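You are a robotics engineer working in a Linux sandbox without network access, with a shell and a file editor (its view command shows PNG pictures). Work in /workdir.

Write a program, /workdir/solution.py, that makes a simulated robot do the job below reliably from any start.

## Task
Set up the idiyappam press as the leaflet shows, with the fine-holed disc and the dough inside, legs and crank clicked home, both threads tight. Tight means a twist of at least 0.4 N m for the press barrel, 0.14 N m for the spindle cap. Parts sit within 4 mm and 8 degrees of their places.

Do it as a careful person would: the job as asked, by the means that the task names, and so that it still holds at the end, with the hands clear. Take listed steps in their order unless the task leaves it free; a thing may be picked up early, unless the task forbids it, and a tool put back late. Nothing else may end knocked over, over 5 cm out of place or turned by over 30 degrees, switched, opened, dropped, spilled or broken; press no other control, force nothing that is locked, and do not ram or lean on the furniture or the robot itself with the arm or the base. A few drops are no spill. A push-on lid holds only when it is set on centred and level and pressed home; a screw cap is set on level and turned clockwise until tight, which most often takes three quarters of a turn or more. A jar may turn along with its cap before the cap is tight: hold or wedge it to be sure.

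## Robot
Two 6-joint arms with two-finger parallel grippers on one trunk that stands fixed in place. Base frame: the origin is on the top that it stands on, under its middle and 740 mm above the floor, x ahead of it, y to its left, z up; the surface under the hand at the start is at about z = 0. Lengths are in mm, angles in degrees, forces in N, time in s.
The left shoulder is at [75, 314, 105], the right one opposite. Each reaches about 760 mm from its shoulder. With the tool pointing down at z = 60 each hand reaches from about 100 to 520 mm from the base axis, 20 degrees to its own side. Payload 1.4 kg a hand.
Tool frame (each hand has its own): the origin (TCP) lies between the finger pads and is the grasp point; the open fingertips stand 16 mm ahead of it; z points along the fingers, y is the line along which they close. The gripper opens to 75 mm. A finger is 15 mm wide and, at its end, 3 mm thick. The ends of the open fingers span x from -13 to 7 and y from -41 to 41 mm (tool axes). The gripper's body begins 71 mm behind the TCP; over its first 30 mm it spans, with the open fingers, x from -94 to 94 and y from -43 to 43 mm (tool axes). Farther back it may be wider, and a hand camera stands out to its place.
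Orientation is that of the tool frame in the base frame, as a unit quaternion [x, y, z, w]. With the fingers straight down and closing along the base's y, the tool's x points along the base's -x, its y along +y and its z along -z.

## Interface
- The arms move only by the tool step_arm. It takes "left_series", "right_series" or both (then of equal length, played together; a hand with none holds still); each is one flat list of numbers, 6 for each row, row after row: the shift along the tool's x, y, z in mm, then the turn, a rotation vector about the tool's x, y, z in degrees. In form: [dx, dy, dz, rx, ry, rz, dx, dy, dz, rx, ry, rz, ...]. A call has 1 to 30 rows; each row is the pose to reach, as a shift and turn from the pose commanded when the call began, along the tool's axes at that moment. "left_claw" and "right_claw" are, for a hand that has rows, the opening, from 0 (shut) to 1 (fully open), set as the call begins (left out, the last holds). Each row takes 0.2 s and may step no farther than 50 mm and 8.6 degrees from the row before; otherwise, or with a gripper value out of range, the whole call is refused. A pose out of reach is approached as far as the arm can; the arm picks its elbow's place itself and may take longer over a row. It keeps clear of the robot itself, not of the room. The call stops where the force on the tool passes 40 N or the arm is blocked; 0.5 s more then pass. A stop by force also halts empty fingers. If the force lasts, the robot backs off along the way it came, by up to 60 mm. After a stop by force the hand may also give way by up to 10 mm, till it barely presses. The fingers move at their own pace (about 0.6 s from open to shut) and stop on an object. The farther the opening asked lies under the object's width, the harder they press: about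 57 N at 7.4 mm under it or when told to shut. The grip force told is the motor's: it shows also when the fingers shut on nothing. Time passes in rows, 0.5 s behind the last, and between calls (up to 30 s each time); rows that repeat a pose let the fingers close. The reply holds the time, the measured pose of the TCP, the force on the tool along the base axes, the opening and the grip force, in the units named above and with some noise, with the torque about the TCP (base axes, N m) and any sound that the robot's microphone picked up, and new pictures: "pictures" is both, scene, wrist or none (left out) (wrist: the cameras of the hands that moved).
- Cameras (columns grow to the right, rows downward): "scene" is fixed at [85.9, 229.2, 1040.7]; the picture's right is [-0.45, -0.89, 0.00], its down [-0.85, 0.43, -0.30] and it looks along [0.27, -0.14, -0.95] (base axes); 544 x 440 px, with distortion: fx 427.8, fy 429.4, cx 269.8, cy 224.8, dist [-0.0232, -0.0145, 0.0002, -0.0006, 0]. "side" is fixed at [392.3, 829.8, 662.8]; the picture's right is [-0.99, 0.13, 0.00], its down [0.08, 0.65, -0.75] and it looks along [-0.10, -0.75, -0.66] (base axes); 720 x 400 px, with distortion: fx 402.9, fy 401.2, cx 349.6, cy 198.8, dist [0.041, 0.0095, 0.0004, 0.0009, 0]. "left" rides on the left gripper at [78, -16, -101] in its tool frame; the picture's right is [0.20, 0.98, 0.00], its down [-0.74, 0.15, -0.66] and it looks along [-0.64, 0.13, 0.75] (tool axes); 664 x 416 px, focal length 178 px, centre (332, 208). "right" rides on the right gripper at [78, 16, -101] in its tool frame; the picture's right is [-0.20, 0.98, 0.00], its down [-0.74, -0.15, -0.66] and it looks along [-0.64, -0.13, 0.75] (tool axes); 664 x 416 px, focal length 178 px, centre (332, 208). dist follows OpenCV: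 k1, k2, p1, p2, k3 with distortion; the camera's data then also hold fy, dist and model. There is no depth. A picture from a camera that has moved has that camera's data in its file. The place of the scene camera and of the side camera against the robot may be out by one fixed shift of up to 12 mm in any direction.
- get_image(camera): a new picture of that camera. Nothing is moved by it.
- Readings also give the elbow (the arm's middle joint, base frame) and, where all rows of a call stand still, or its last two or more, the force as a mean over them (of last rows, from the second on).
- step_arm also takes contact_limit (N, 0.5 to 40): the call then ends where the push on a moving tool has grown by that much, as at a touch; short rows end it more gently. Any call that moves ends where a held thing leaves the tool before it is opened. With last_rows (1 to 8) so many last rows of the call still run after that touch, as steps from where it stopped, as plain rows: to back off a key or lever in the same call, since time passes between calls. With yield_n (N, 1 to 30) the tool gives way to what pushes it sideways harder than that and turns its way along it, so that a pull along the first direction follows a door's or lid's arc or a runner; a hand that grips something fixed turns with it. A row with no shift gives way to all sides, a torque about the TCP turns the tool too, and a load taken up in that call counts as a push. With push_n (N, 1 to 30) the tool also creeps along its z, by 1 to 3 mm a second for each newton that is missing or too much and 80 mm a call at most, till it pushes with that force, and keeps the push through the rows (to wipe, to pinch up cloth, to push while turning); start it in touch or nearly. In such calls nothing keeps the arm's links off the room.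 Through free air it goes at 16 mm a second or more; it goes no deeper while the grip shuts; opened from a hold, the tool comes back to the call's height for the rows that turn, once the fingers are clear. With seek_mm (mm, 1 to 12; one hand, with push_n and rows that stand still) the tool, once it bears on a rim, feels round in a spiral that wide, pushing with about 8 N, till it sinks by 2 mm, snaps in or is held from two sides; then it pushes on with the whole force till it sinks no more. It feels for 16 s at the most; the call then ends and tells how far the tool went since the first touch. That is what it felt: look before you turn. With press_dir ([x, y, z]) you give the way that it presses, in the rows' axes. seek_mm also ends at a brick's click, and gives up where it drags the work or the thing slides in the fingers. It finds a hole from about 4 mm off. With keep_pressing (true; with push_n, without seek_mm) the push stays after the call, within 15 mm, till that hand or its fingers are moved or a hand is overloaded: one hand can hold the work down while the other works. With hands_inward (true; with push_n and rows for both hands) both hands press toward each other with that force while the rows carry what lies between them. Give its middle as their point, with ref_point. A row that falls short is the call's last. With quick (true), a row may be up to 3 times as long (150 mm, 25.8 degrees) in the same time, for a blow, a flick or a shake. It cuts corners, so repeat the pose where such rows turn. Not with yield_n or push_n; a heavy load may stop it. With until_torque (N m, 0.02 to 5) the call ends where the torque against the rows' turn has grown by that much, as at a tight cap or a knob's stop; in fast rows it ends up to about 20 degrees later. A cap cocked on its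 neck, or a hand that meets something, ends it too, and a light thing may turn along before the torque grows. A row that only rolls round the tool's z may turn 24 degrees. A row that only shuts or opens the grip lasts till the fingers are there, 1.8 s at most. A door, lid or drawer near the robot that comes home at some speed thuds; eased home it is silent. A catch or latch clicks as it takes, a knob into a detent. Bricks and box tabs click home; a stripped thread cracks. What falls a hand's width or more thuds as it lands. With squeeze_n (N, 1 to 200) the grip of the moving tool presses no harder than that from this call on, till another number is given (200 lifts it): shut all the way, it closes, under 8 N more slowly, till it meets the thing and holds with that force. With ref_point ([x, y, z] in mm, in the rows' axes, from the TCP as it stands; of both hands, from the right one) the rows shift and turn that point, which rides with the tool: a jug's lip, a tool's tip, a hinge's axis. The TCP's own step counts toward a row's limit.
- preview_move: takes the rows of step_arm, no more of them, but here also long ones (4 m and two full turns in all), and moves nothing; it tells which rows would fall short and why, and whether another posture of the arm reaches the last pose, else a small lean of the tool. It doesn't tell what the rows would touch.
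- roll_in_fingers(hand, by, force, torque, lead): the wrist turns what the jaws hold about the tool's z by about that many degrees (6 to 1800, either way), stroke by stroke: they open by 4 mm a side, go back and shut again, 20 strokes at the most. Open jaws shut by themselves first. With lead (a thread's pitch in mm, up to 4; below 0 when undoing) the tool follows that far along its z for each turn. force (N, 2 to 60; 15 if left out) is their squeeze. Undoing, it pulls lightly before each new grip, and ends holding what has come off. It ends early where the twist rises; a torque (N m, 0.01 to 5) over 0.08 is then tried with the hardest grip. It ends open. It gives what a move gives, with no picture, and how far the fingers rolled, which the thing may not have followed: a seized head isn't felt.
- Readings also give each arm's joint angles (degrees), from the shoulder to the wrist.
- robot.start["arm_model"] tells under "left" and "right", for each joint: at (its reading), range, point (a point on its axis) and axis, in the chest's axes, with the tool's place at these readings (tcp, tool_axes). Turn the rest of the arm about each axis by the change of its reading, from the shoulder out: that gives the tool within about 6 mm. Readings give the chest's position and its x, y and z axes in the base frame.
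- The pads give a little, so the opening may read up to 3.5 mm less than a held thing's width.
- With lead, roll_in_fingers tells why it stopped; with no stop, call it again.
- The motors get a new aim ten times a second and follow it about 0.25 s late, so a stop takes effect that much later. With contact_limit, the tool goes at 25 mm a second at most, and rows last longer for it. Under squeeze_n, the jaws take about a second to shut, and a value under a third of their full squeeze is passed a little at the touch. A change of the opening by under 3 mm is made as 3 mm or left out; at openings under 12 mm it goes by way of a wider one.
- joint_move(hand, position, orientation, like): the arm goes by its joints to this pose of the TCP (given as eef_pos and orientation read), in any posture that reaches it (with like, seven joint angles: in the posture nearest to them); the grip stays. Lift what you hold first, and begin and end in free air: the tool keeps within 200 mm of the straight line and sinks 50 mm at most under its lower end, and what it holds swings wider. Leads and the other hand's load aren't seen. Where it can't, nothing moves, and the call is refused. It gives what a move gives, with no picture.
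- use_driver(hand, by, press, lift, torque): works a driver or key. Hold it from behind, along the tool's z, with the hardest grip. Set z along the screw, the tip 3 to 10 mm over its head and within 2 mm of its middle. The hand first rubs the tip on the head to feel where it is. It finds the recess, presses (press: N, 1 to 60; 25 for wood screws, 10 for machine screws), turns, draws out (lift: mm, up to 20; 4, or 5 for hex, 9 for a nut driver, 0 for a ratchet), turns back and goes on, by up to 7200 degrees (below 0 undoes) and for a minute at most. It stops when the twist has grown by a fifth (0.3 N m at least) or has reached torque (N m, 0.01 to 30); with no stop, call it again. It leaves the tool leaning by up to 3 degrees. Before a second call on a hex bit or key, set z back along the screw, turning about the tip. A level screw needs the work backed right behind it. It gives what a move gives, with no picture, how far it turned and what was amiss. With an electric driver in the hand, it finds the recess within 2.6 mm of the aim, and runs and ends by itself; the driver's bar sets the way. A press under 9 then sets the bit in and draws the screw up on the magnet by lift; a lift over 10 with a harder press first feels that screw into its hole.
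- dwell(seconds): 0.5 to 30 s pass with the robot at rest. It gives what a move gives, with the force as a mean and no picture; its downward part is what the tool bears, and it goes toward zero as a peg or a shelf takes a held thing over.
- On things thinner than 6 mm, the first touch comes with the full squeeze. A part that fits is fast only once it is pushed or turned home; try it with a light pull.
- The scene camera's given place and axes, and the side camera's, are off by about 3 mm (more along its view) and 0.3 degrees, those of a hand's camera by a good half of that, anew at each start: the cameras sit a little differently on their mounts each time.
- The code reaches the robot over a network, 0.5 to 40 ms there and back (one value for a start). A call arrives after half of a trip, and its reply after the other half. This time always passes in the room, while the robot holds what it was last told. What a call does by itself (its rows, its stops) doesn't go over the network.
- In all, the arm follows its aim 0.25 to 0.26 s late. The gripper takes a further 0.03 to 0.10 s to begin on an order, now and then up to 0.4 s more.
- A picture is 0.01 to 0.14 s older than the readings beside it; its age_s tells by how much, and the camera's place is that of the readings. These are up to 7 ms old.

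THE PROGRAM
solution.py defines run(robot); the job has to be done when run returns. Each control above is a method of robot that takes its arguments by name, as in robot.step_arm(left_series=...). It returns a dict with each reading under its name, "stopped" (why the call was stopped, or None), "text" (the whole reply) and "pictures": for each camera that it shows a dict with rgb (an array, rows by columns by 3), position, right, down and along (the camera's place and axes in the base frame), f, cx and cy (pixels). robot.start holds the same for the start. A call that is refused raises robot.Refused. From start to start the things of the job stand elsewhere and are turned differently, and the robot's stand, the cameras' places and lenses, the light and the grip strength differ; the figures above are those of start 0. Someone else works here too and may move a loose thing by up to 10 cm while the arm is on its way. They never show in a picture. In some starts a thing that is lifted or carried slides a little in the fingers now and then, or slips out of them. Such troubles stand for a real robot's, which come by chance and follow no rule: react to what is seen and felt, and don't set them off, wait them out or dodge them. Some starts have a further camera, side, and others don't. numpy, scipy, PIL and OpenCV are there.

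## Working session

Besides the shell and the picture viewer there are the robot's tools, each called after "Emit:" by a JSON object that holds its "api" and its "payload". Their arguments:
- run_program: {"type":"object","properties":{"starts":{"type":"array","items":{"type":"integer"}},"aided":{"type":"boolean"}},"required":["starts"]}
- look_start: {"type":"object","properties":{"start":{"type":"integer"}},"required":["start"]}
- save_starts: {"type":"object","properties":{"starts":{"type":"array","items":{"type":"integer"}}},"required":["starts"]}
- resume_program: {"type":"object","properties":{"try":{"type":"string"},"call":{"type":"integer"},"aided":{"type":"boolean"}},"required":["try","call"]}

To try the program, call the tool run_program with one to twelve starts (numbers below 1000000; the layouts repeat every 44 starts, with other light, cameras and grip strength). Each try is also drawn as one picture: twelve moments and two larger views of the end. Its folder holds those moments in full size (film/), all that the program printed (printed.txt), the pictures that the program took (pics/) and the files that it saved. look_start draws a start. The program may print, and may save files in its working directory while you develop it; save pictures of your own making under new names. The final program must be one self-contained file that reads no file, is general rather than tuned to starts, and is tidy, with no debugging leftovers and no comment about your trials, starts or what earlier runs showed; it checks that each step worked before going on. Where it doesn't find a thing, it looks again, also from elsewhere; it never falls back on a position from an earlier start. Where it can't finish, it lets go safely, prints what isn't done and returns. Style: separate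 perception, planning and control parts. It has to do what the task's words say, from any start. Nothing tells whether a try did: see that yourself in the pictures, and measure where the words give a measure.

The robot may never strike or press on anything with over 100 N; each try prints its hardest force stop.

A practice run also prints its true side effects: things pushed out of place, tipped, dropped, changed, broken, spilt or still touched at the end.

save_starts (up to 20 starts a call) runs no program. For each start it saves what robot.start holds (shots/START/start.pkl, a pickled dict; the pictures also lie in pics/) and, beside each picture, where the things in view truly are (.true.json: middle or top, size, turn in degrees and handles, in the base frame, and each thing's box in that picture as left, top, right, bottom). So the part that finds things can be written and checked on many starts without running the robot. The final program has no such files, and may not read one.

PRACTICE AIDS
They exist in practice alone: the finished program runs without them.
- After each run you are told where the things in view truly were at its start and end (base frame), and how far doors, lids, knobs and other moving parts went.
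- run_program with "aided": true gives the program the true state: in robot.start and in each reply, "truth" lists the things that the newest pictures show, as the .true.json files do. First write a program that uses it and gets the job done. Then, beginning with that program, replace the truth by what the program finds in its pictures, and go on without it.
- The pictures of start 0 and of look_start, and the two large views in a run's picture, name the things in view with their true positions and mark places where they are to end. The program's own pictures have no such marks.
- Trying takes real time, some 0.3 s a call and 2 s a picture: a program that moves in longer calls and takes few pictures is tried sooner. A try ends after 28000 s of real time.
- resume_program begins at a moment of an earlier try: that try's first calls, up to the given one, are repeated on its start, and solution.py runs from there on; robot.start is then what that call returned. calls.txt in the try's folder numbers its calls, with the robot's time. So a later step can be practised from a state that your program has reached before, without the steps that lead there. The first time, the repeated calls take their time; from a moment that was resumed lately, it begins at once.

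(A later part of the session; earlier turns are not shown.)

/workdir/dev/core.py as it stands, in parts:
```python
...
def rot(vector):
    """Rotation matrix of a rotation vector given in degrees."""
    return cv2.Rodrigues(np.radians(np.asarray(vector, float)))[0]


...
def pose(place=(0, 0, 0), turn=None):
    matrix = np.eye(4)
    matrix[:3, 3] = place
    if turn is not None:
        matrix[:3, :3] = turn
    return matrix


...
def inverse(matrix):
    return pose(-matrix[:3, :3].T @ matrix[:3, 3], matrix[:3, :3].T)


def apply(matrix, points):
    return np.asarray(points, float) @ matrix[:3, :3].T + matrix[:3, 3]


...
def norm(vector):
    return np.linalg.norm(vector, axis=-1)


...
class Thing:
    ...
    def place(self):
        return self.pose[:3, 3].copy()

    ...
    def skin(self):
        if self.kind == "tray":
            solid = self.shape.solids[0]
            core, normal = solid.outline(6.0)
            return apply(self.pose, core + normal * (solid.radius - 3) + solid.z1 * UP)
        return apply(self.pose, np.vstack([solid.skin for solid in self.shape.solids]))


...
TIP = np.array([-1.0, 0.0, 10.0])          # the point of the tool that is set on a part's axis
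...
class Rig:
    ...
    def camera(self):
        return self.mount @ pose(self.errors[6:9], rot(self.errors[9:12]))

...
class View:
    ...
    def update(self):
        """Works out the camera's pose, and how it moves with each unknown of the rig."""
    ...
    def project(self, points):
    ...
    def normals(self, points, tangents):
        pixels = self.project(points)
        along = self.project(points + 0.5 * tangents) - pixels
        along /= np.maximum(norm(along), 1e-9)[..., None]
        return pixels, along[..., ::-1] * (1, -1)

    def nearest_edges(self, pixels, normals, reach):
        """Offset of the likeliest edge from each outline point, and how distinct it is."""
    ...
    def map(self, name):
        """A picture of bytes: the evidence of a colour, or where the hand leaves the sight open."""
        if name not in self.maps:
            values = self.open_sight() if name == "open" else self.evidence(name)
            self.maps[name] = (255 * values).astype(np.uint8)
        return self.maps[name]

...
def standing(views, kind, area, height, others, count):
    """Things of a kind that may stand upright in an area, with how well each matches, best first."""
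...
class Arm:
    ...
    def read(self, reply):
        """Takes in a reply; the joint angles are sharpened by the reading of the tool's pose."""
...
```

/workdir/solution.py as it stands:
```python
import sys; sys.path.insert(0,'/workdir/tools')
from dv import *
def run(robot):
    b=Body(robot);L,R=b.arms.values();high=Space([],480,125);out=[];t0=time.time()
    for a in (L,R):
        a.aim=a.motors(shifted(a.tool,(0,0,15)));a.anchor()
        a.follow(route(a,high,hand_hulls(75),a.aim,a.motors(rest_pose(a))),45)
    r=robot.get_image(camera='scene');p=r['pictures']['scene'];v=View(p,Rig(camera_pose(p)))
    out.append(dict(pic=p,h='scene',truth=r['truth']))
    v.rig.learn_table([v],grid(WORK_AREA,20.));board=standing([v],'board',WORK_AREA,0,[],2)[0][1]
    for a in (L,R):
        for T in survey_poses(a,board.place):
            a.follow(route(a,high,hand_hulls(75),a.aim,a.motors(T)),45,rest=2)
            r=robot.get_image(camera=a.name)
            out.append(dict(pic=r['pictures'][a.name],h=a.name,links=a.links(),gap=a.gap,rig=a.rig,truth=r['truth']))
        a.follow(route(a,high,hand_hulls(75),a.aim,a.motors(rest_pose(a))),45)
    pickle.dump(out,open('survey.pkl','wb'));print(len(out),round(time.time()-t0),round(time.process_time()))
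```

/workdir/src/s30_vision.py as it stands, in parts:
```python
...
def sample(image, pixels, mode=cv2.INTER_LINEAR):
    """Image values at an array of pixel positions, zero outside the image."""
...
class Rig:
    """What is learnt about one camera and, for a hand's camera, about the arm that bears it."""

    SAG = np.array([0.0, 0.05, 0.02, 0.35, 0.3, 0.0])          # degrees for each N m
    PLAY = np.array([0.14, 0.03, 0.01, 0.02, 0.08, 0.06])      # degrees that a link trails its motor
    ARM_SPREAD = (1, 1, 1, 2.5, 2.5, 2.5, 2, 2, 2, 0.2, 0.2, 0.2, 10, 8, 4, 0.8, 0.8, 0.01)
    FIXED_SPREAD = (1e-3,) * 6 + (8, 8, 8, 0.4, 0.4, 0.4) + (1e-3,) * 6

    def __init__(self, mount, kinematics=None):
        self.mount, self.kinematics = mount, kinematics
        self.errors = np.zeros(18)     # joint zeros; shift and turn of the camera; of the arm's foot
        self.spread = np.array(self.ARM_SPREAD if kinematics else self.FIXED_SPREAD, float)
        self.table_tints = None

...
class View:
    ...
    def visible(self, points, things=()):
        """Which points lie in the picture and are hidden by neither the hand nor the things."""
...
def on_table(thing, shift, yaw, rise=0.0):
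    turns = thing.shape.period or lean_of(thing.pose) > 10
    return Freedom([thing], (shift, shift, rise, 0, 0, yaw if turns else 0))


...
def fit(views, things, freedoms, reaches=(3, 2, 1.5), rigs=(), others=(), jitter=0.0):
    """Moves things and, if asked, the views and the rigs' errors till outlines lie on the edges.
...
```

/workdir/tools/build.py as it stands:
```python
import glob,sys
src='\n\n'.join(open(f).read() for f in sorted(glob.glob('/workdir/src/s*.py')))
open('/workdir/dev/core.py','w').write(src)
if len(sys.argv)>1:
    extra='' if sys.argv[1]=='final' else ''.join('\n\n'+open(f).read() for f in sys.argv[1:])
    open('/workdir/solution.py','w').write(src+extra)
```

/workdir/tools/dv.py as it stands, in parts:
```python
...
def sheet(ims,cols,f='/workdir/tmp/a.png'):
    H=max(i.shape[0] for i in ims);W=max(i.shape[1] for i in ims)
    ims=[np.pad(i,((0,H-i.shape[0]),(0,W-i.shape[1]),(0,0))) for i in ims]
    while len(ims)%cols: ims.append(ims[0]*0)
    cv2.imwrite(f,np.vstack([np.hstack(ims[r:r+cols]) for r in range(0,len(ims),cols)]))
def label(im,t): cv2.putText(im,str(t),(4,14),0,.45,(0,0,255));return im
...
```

View /workdir/tmp/a.png

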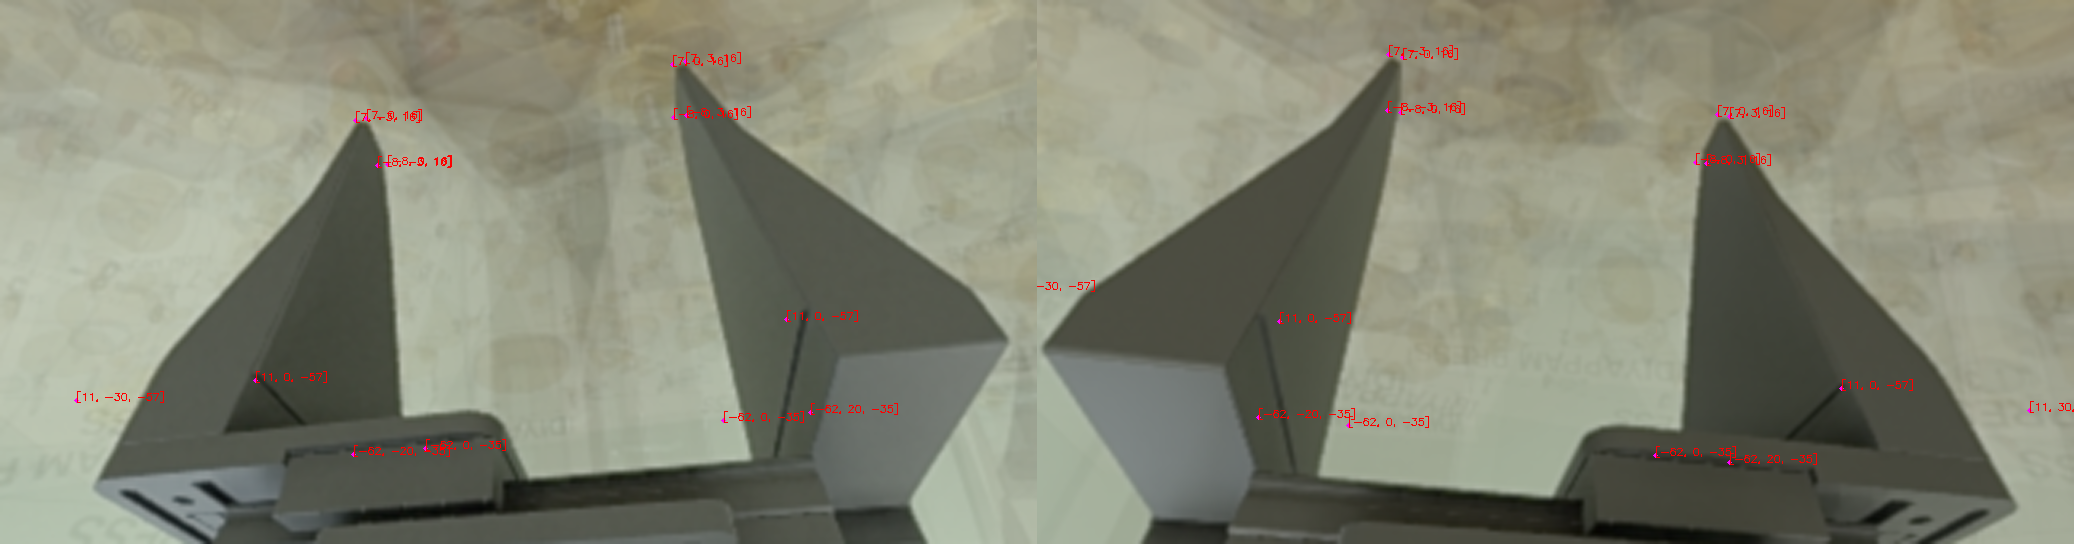

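```bash
cd /workdir; export OMP_NUM_THREADS=1; cat > tmp/fing.py <<'E'
import sys; sys.path.insert(0,'/workdir/tools')
from dv import *
from scipy.optimize import least_squares
C=[]
for s in (0,1,2,3,5,8,9,13):
    V,rigs,T,th=pickle.load(open(f'tmp/s{s}.pkl','rb'))
    for h in rigs:
        W=[v for v in V if v.h==h];v=W[0];v.image=np.mean([w.image for w in W],0);v.joints=None;v.update();v.s=s;v.m0=v.rig.errors[6:12].copy();C.append(v)
    del V
v=[c for c in C if c.s==3 and c.h=='right'][0]
def tri(a,b):
    px=[(np.array(p)+.5)/3.2-.5+[170,150] for p in (a,b)]
    return least_squares(lambda X:np.r_[v.project(np.array([X[0],X[1]+v.gap/2,X[2]]))-px[0],v.project(np.array([X[0],-X[1]-v.gap/2,X[2]]))-px[1]],[0,5,-20]).x
P=np.array([tri((686,63),(356,124)),tri((743,128),(316,195)),tri((972,290),(163,362)),tri((1008,341),(97,485)),[-12,0,10],[-62,0,-35]]);print(P)
SEG=[(0,1),(1,2),(2,3),(4,5)]
def pts(P,gap):
    u=np.linspace(.12,.88,12)[:,None];X=[];Tn=[]
    for sg in (1,-1):
        Q=(P+[0,gap/2,0])*[1,sg,1]
        for a,b in SEG: X.append(Q[a]+(Q[b]-Q[a])*(u if a<4 else u*.8));Tn.append(np.tile((Q[b]-Q[a])/norm(Q[b]-Q[a]),(12,1)))
    return np.vstack(X),np.vstack(Tn)
P0=P.copy()
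for reach in (8,6,4,3,2,2,1.5,1.5):
    obs=[]
    for v in C:
        px,n=v.normals(*pts(P,v.gap));o,c=v.nearest_edges(px,n,reach);obs.append((px+o[:,None]*n,n,c))
    def res(x):
        P=x[:18].reshape(6,3);out=[(P-P0).ravel()/np.array([5]*12+[5,.05,5]*2)]
        for i,v in enumerate(C):
            m=x[18+6*i:24+6*i];v.rig.errors[6:12]=m;v.update();e,n,c=obs[i]
            out+=[((v.project(pts(P,v.gap)[0])-e)*n).sum(1)*c/(.25*reach),(m-np.r_[v.m0[:3],0,0,0])/[1,1,1,.2,.2,.2]]
        return np.concatenate(out)
    r=least_squares(res,np.r_[P.ravel(),np.concatenate([v.rig.errors[6:12] for v in C])],loss='soft_l1',max_nfev=8);res(r.x);P=r.x[:18].reshape(6,3)
print(P)
D=[]
for v,(e,n,c) in zip(C,obs):
    d=((v.project(pts(P,v.gap)[0])-e)*n).sum(1)
    old=v.rig.mount@pose(v.m0[:3],rot(v.m0[3:]));diff=apply(v.rig.camera()@inverse(old),TIP)-TIP;D.append(diff)
    print(v.s,v.h,v.rig.errors[6:12],'survey',v.m0[:3],'tipdiff',diff,'rms',np.sqrt(np.mean(d**2)).round(2),v.focal[0])
print(np.mean(D,0),np.std(D,0))
E
python tmp/fing.py
```

```text
[[  6.4    3.14  16.39]
 [  1.33  10.31  -3.75]
 [ -8.18  36.32 -40.82]
 [ 11.29  20.86 -66.17]
 [-12.     0.    10.  ]
 [-62.     0.   -35.  ]]
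[[  6.35   2.18  16.2 ]
 [  5.98   7.73 -11.75]
 [  0.08  29.43 -47.95]
 [ -4.11  33.22 -62.86]
 [ -9.13  -0.05  10.86]
 [-73.77   0.1  -81.87]]
0 left [-1.95  1.68  5.2   0.17  0.05  0.67] survey [-1.83  0.25  5.45] tipdiff [-0.44  0.41 -0.84] rms 0.3 177.5
0 right [-2.3   1.22  1.39  0.06 -0.02 -0.46] survey [-2.37  1.96  0.17] tipdiff [-0.02 -0.24  1.54] rms 0.31 177.5
1 left [ 0.75 -2.17  0.75 -0.28  0.09  0.8 ] survey [ 0.18 -2.06  0.95] tipdiff [ 0.02  0.51 -0.29] rms 0.27 177.5
1 right [-1.25  1.3  -2.46  0.09 -0.08 -0.67] survey [-1.08  1.   -3.19] tipdiff [-0.53 -0.35  0.44] rms 0.41 177.5
2 left [ 0.53 -0.57  2.55 -0.04  0.06  0.66] survey [ 0.34 -1.19  2.26] tipdiff [-0.22  0.37  0.07] rms 0.35 177.5
2 right [-0.18  0.65 -3.18 -0.08 -0.07 -0.58] survey [ 0.13  0.85 -3.1 ] tipdiff [ 0.1  -0.38 -0.06] rms 0.26 177.5
3 left [-0.17  1.1   3.28  0.1   0.04  0.69] survey [-0.22  1.37  2.72] tipdiff [0.19 0.21 0.81] rms 0.28 177.5
3 right [-0.89  2.57 -2.   -0.15 -0.08 -0.74] survey [-0.52  1.03 -1.21] tipdiff [-0.56 -0.5  -1.61] rms 0.34 177.5
5 left [-0.12 -0.1   0.87  0.08  0.09  0.84] survey [-0.46 -0.39  0.87] tipdiff [-0.23  0.51 -0.26] rms 0.33 177.5
5 right [ 0.6  -3.07 -6.38 -0.53  0.03 -0.44] survey [ 0.18 -1.69 -5.5 ] tipdiff [ 0.62 -0.22 -0.57] rms 0.34 177.5
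8 left [ 1.35 -1.44 -1.63 -0.19  0.06  0.68] survey [ 1.13 -1.56 -1.44] tipdiff [-0.13  0.44 -0.41] rms 0.26 177.5
8 right [-0.35  1.09 -3.71 -0.09 -0.02 -0.59] survey [-0.44 -0.09 -3.22] tipdiff [-0.85 -0.1  -1.36] rms 0.26 177.5
9 left [ 0.08 -0.72 -0.23  0.07  0.11  0.76] survey [-0.32  1.24 -0.91] tipdiff [0.58 0.22 1.44] rms 0.35 177.5
9 right [-1.76 -2.   -1.8  -0.38 -0.02 -0.38] survey [-1.68 -1.89 -1.34] tipdiff [-0.2 -0.6 -0.8] rms 0.35 177.5
13 left [-1.79 -2.44 -1.33 -0.13  0.1   0.89] survey [-2.34  0.62 -2.89] tipdiff [0.65 0.51 2.64] rms 0.33 177.5
13 right [-1.56  1.04  0.93 -0.04 -0.03 -0.73] survey [-1.47  0.49  1.25] tipdiff [-0.15 -0.14 -0.59] rms 0.38 177.5
[-0.07  0.04  0.01] [0.42 0.38 1.09]
```

```bash
cd /workdir; export OMP_NUM_THREADS=1; cat > tmp/l.py <<'E'
import sys; sys.path.insert(0,'/workdir/tools')
from dv import *
for s in map(int,sys.argv[1:]):
    V,rigs,T,th=pickle.load(open(f'tmp/s{s}.pkl','rb'));t0=time.time()
    corners=np.vstack([t.skin()[:,:2] for t in th]);area=np.array([corners.min(0)-20,corners.max(0)+20])
    off=(th[2].place-[t for t in T if t.kind=='board'][0].place)
    print('start',s)
    for kind,z,n in (('bracket',4,1),('dish',4,1),('barrel',4,1),('cap',4,1),('disc',14,3),('piston',4,1),('dough',4,1),('crank',4,1),('leg',7,3)):
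        t1=time.time();F=standing(V,kind,area,z,th,n+2)
        print('  ',kind,round(time.time()-t1,1),[(round(m,2),int(min([norm(t.place-off-o.place) for o in T if o.kind==kind]+[999]))) for m,t in F])
        th+=[t for m,t in F[:n]]
    print(round(time.time()-t0))
    for w in V: w.maps={}
    pickle.dump((V,rigs,T,th),open(f'tmp/d{s}.pkl','wb'))
E
python tmp/l.py 0 1 2 3 > tmp/o1 & python tmp/l.py 5 8 9 13 > tmp/o2; wait; cat tmp/o1 tmp/o2
```

```text
start 0
   bracket 4.9 [(0.7, 1), (0.21, 562), (0.14, 393)]
   dish 2.1 [(0.76, 1), (0.26, 14), (0.21, 12)]
   barrel 6.3 [(0.64, 0), (0.31, 10), (0.19, 37)]
   cap 3.1 [(0.65, 0), (0.25, 19), (0.25, 186)]
   disc 1.9 [(0.87, 0), (0.87, 1), (0.87, 1), (0.28, 78), (0.13, 196)]
   piston 2.2 [(0.77, 0), (0.2, 138), (0.12, 130)]
   dough 2.0 [(0.83, 0), (0.2, 634), (0.19, 521)]
   crank 4.8 [(0.65, 0), (0.17, 21), (0.16, 675)]
   leg 2.6 [(0.61, 2), (0.59, 2), (0.59, 1), (0.26, 8), (0.18, 17)]
30
start 1
   bracket 4.4 [(0.69, 0), (0.21, 545), (0.15, 403)]
   dish 1.8 [(0.71, 1), (0.22, 15), (0.21, 14)]
   barrel 5.5 [(0.6, 1), (0.23, 15), (0.15, 75)]
   cap 2.6 [(0.61, 1), (0.23, 15), (0.21, 18)]
   disc 1.7 [(0.89, 0), (0.84, 0), (0.83, 0), (0.3, 79), (0.11, 199)]
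   piston 2.1 [(0.72, 1), (0.21, 13), (0.16, 140)]
   dough 1.8 [(0.76, 0), (0.24, 589), (0.24, 591)]
   crank 4.6 [(0.6, 1), (0.19, 19), (0.12, 713)]
   leg 2.2 [(0.6, 1), (0.59, 1), (0.55, 1), (0.21, 17), (0.18, 14)]
27
start 2
   bracket 5.0 [(0.72, 0), (0.24, 510), (0.14, 393)]
   dish 2.1 [(0.71, 0), (0.21, 12), (0.21, 15)]
   barrel 5.8 [(0.62, 1), (0.27, 13), (0.16, 321)]
   cap 3.3 [(0.65, 1), (0.26, 15), (0.23, 181)]
   disc 2.1 [(0.89, 1), (0.88, 1), (0.88, 0), (0.31, 80), (0.17, 194)]
   piston 2.5 [(0.75, 0), (0.16, 132), (0.12, 150)]
   dough 2.2 [(0.86, 1), (0.25, 606), (0.21, 547)]
   crank 5.3 [(0.65, 1), (0.18, 10), (0.13, 20)]
   leg 2.7 [(0.63, 0), (0.61, 1), (0.59, 0), (0.28, 8), (0.2, 14)]
31
start 3
   bracket 4.7 [(0.76, 0), (0.24, 490), (0.15, 371)]
   dish 2.1 [(0.79, 1), (0.26, 12), (0.25, 18)]
   barrel 5.8 [(0.65, 1), (0.28, 14), (0.14, 125)]
   cap 2.8 [(0.69, 2), (0.32, 17), (0.23, 193)]
   disc 1.7 [(0.86, 1), (0.82, 1), (0.78, 2), (0.29, 82), (0.21, 14)]
   piston 2.0 [(0.75, 1), (0.22, 128), (0.11, 126)]
   dough 2.0 [(0.83, 1), (0.26, 394), (0.23, 591)]
   crank 4.6 [(0.71, 2), (0.21, 594), (0.17, 17)]
   leg 2.6 [(0.65, 1), (0.64, 1), (0.57, 1), (0.27, 12), (0.2, 12)]
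28
start 5
   bracket 5.2 [(0.72, 0), (0.26, 572), (0.17, 420)]
   dish 2.3 [(0.82, 0), (0.23, 16), (0.23, 16)]
   barrel 6.1 [(0.63, 0), (0.26, 14), (0.22, 18)]
   cap 3.2 [(0.67, 1), (0.31, 20), (0.29, 217)]
   disc 1.9 [(0.9, 0), (0.88, 0), (0.87, 0), (0.29, 79), (0.2, 15)]
   piston 2.3 [(0.75, 0), (0.27, 15), (0.22, 135)]
   dough 2.1 [(0.85, 0), (0.22, 471), (0.22, 524)]
   crank 4.6 [(0.68, 0), (0.24, 20), (0.2, 571)]
   leg 2.7 [(0.55, 0), (0.53, 1), (0.52, 0), (0.2, 14), (0.14, 17)]
30
start 8
   bracket 4.9 [(0.67, 0), (0.22, 553), (0.15, 472)]
   dish 2.2 [(0.64, 0), (0.23, 15), (0.2, 15)]
   barrel 6.3 [(0.65, 0), (0.23, 17), (0.14, 76)]
   cap 3.1 [(0.66, 1), (0.29, 185), (0.25, 20)]
   disc 1.8 [(0.86, 0), (0.83, 0), (0.81, 1), (0.31, 80), (0.22, 15)]
   piston 2.1 [(0.74, 0), (0.17, 138), (0.11, 129)]
   dough 2.0 [(0.81, 0), (0.27, 568), (0.26, 581)]
   crank 4.8 [(0.65, 1), (0.21, 21), (0.15, 671)]
   leg 2.7 [(0.53, 1), (0.52, 1), (0.48, 1), (0.24, 17), (0.21, 19)]
30
start 9
   bracket 4.8 [(0.72, 1), (0.23, 547), (0.21, 535)]
   dish 2.1 [(0.79, 1), (0.26, 731), (0.25, 14)]
   barrel 5.7 [(0.66, 1), (0.28, 15), (0.26, 14)]
   cap 3.0 [(0.67, 1), (0.29, 20), (0.27, 188)]
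   disc 1.8 [(0.91, 0), (0.88, 1), (0.81, 1), (0.33, 80), (0.19, 153)]
   piston 2.3 [(0.82, 1), (0.33, 13), (0.22, 78)]
   dough 2.0 [(0.84, 0), (0.23, 23), (0.21, 16)]
   crank 5.0 [(0.66, 1), (0.22, 83), (0.15, 718)]
   leg 2.7 [(0.56, 1), (0.56, 1), (0.54, 1), (0.18, 14), (0.17, 13)]
29
start 13
   bracket 4.6 [(0.68, 1), (0.22, 497), (0.12, 522)]
   dish 2.2 [(0.7, 1), (0.22, 14), (0.21, 15)]
   barrel 5.6 [(0.62, 0), (0.19, 16), (0.18, 27)]
   cap 2.8 [(0.62, 0), (0.26, 186), (0.24, 18)]
   disc 1.7 [(0.85, 0), (0.83, 0), (0.81, 0), (0.23, 79), (0.2, 15)]
   piston 2.0 [(0.78, 0), (0.18, 125), (0.14, 138)]
   dough 1.8 [(0.84, 0), (0.23, 432), (0.2, 525)]
   crank 4.7 [(0.62, 1), (0.3, 1), (0.17, 85)]
   leg 2.5 [(0.51, 1), (0.5, 1), (0.48, 1), (0.14, 20), (0.12, 393)]
28
```

```bash
cd /workdir; export OMP_NUM_THREADS=1; python - <<'E'
p='/workdir/src/s30_vision.py';s=open(p).read()
s=s.replace("ARM_SPREAD = (1, 1, 1, 2.5, 2.5, 2.5, 2, 2, 2, 0.2, 0.2, 0.2, 10, 8, 4, 0.8, 0.8, 0.01)","ARM_SPREAD = (1, 1, 1, 3, 2.5, 2.5, 2, 2, 3, 0.2, 0.2, 0.2, 15, 8, 4, 0.6, 1.2, 0.01)")
open(p,'w').write(s)
E
python tools/build.py; cat > tmp/l.py <<'E'
import sys; sys.path.insert(0,'/workdir/tools')
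from dv import *
ims=[]
for s in map(int,sys.argv[1:]):
    V,rigs,T,th=pickle.load(open(f'tmp/d{s}.pkl','rb'));t0=time.time()
    for r in rigs.values(): r.spread=np.array(Rig.ARM_SPREAD,float)
    fit(V,th,[on_table(t,3,2) for t in th],(3,2,1.5),[V[0].rig,*rigs.values()],jitter=1)
    P=[t for t in th if t.kind!='tray'];O=[min([o for o in T if o.kind==t.kind],key=lambda o:norm(o.place-t.place)) for t in P]
    A=np.array([t.place[:2] for t in P]);B=np.array([o.place[:2] for o in O]);M,_=cv2.estimateAffinePartial2D(B,A)
    print(s,round(time.time()-t0),'scale',round(np.hypot(*M[0,:2]),4),'res',norm(A-B@M[:,:2].T-M[:,2]),'jit',np.std([v.jitter for v in V[1:]],0))
    for h,r in rigs.items(): print('   ',h,r.errors)
    row=[]
    for t,o in zip(P,O):
        if t.kind!='disc': continue
        g=np.mgrid[-26:26:.5,-26:26:.5,4:5].reshape(3,-1).T;X=apply(t.pose,g);face=norm(g[:,:2])<20.5
        W=sorted([v for v in V if v.visible(X[face][::7],[x for x in th if x is not t]).all()],key=lambda v:-v.focal[0]*(v.eye[2]-18)/norm(v.eye-t.place)**2/((t.place-v.eye)@v.pose[:3,2]))[:3]
        im=np.mean([(lambda a:a/np.median(a[face]))(sample(v.image,v.project(X),cv2.INTER_CUBIC)[:,:2].mean(1)) for v in W],0)
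        d=cv2.GaussianBlur(im.reshape(104,104),(0,0),2).ravel()
        print('     ',o.name,len(W),im[face].min().round(2),d[face].min().round(2),(im[face]<.8).mean().round(3),im[face].std().round(3))
        ims.append(label(cv2.resize(np.repeat((im.reshape(104,104,1)*180).clip(0,255).astype(np.uint8),3,2),None,fx=1.5,fy=1.5),o.name[:4]))
    for w in V: w.maps={}
    pickle.dump((V,rigs,T,th),open(f'tmp/f{s}.pkl','wb'))
sheet(ims,12,f'tmp/a{s}.png')
E
python tmp/l.py 0 1 2 3 > tmp/o1 & python tmp/l.py 5 8 9 13 > tmp/o2; wait; cat tmp/o1 tmp/o2; python -c "
import cv2,numpy as np
cv2.imwrite('/workdir/tmp/a.png',np.vstack([cv2.imread(f'/workdir/tmp/a{s}.png') for s in (3,13)]))"
```

```text
0 3 scale 1.0022 res [0.59 0.29 0.4  0.46 0.52 0.49 0.29 0.54 0.14 0.6  0.29 0.75 0.4  0.27] jit [0.04 0.02 0.02 0.03 0.05 0.04]
    left [ -0.29   0.16   0.57  -4.06  -1.16  -1.49  -2.01  -0.13   5.8    0.01  -0.06  -0.01 -10.73  -1.39   4.63  -0.17  -0.76  -0.  ]
    right [-0.8   0.15  0.14  2.01 -1.95 -2.25 -2.45  1.32  1.15  0.05  0.04  0.09 10.73 -2.34 -0.82 -0.18 -0.66 -0.  ]
      star-holed disc 3 0.23 0.25 0.08 0.163
      slotted disc 3 0.31 0.55 0.095 0.152
      fine-holed disc 3 0.81 0.93 0.0 0.05
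1 3 scale 1.0027 res [0.31 0.14 0.15 0.6  0.12 0.46 0.46 0.66 0.37 0.68 0.44 0.35 0.81 0.5 ] jit [0.07 0.02 0.01 0.05 0.06 0.04]
    left [ 0.24  1.11  0.38  2.24  1.01 -0.14  0.37 -2.66  1.27 -0.11  0.18  0.15  8.52  2.23 -0.5  -0.   -1.71  0.  ]
    right [  0.56   0.44   0.01  -2.15   1.92   1.75  -1.14   0.23  -1.94   0.17  -0.12  -0.06 -10.13   0.26   2.22  -0.05  -1.08   0.  ]
      star-holed disc 3 0.26 0.28 0.08 0.162
      fine-holed disc 3 0.87 0.93 0.0 0.036
      slotted disc 3 0.43 0.61 0.089 0.138
2 3 scale 1.0024 res [0.29 0.41 0.44 0.34 0.22 0.15 0.41 0.58 0.74 0.47 0.7  0.44 0.74 0.38] jit [0.06 0.02 0.01 0.04 0.04 0.04]
    left [ -0.12  -0.13  -0.24  -1.99  -0.89  -2.62   0.25  -1.36   2.75  -0.17   0.11   0.07 -19.64   0.99   1.26   0.12  -0.18  -0.  ]
    right [ 1.08  0.28  0.06  3.11  3.85  0.84 -0.12  0.75 -3.17  0.04 -0.04 -0.03  3.06  3.45 -2.52  0.03 -0.98  0.  ]
      fine-holed disc 3 0.86 0.91 0.0 0.052
      star-holed disc 3 0.22 0.24 0.078 0.161
      slotted disc 3 0.32 0.55 0.095 0.151
3 3 scale 1.0018 res [0.57 0.38 0.18 0.57 0.15 0.28 0.16 0.06 0.26 0.4  0.23 0.54 0.29 0.34] jit [0.06 0.02 0.01 0.06 0.05 0.05]
    left [ 0.61  0.12  0.44 -2.47  1.15  0.73 -0.15  0.37  3.42 -0.01  0.04  0.04 -6.67  3.1   2.27  0.1  -0.7   0.  ]
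    right [ 0.13  0.71  0.69 -2.88 -0.09  0.27 -0.59  1.99 -1.79 -0.09 -0.14 -0.1  -4.49  1.87  3.8  -0.03 -1.3   0.  ]
      star-holed disc 3 0.22 0.26 0.078 0.15
      fine-holed disc 3 0.63 0.88 0.066 0.086
      slotted disc 3 0.2 0.46 0.099 0.173
5 3 scale 1.0018 res [0.27 0.39 0.12 0.43 0.26 0.55 0.45 0.32 0.53 0.52 0.44 0.11 0.17 0.25] jit [0.06 0.03 0.03 0.06 0.05 0.04]
    left [-0.07  0.18  0.16  4.04 -0.92  1.24 -0.26 -1.07  1.32  0.2   0.09  0.1  25.09  0.47 -2.39  0.18 -0.65 -0.  ]
    right [-0.01  0.47  0.39  0.47 -0.06 -1.46  0.22 -2.12 -5.67  0.04  0.28  0.22 12.84  2.13 -0.18  0.01 -1.25 -0.  ]
      fine-holed disc 3 0.72 0.86 0.018 0.085
      star-holed disc 3 0.24 0.28 0.084 0.155
      slotted disc 3 0.35 0.57 0.093 0.139
8 3 scale 1.0023 res [0.25 0.02 0.66 0.08 0.58 0.11 0.47 0.37 0.29 0.41 0.16 0.36 0.19 0.24] jit [0.06 0.04 0.03 0.08 0.06 0.04]
    left [-0.    0.36  0.48  3.2  -0.02 -1.05  1.17 -0.99 -1.61 -0.02  0.05  0.   18.22 -0.42 -2.8  -0.22 -1.07 -0.  ]
    right [ -0.72  -0.08  -0.16  -3.9   -3.73  -0.49  -0.6   -0.04  -3.04   0.13  -0.06  -0.04 -13.03  -8.93   3.66   0.02  -0.32  -0.  ]
      fine-holed disc 3 0.77 0.9 0.002 0.056
      star-holed disc 3 0.25 0.27 0.078 0.149
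      slotted disc 3 0.41 0.61 0.088 0.125
9 3 scale 1.0025 res [0.24 0.18 0.16 0.69 0.45 0.26 0.47 0.33 0.64 0.29 0.45 0.41 0.62 0.44] jit [0.05 0.03 0.02 0.05 0.08 0.05]
    left [  0.56   0.49   0.53  -3.62   2.08   1.56  -0.14  -0.92  -0.4    0.31   0.23   0.22 -12.39  -4.13   2.41   0.48  -1.24   0.  ]
    right [-0.33  0.47 -0.19  1.13 -0.09 -2.97 -1.91 -0.99 -1.84 -0.01  0.14  0.15  3.22 -1.6  -2.7  -0.   -1.08 -0.  ]
      star-holed disc 3 0.27 0.3 0.076 0.145
      fine-holed disc 3 0.7 0.88 0.02 0.073
      slotted disc 3 0.36 0.56 0.099 0.136
13 3 scale 1.0022 res [0.85 0.21 0.34 0.4  0.36 0.05 0.16 0.14 0.37 0.2  0.36 0.25 0.28 0.29] jit [0.05 0.03 0.02 0.05 0.08 0.05]
    left [  0.16   0.06   0.79  -5.34   1.32  -0.55  -2.41  -1.39  -2.54   0.18   0.19   0.23 -14.51   3.31   2.94  -0.05  -0.83   0.  ]
    right [-0.59  0.34 -0.2   1.73 -1.94 -3.98 -1.15 -0.01  1.58 -0.01 -0.12 -0.1  10.82 -1.23  0.1  -0.05 -0.65 -0.  ]
      fine-holed disc 3 0.67 0.85 0.029 0.094
      slotted disc 3 0.31 0.55 0.092 0.151
      star-holed disc 3 0.25 0.28 0.08 0.152
```

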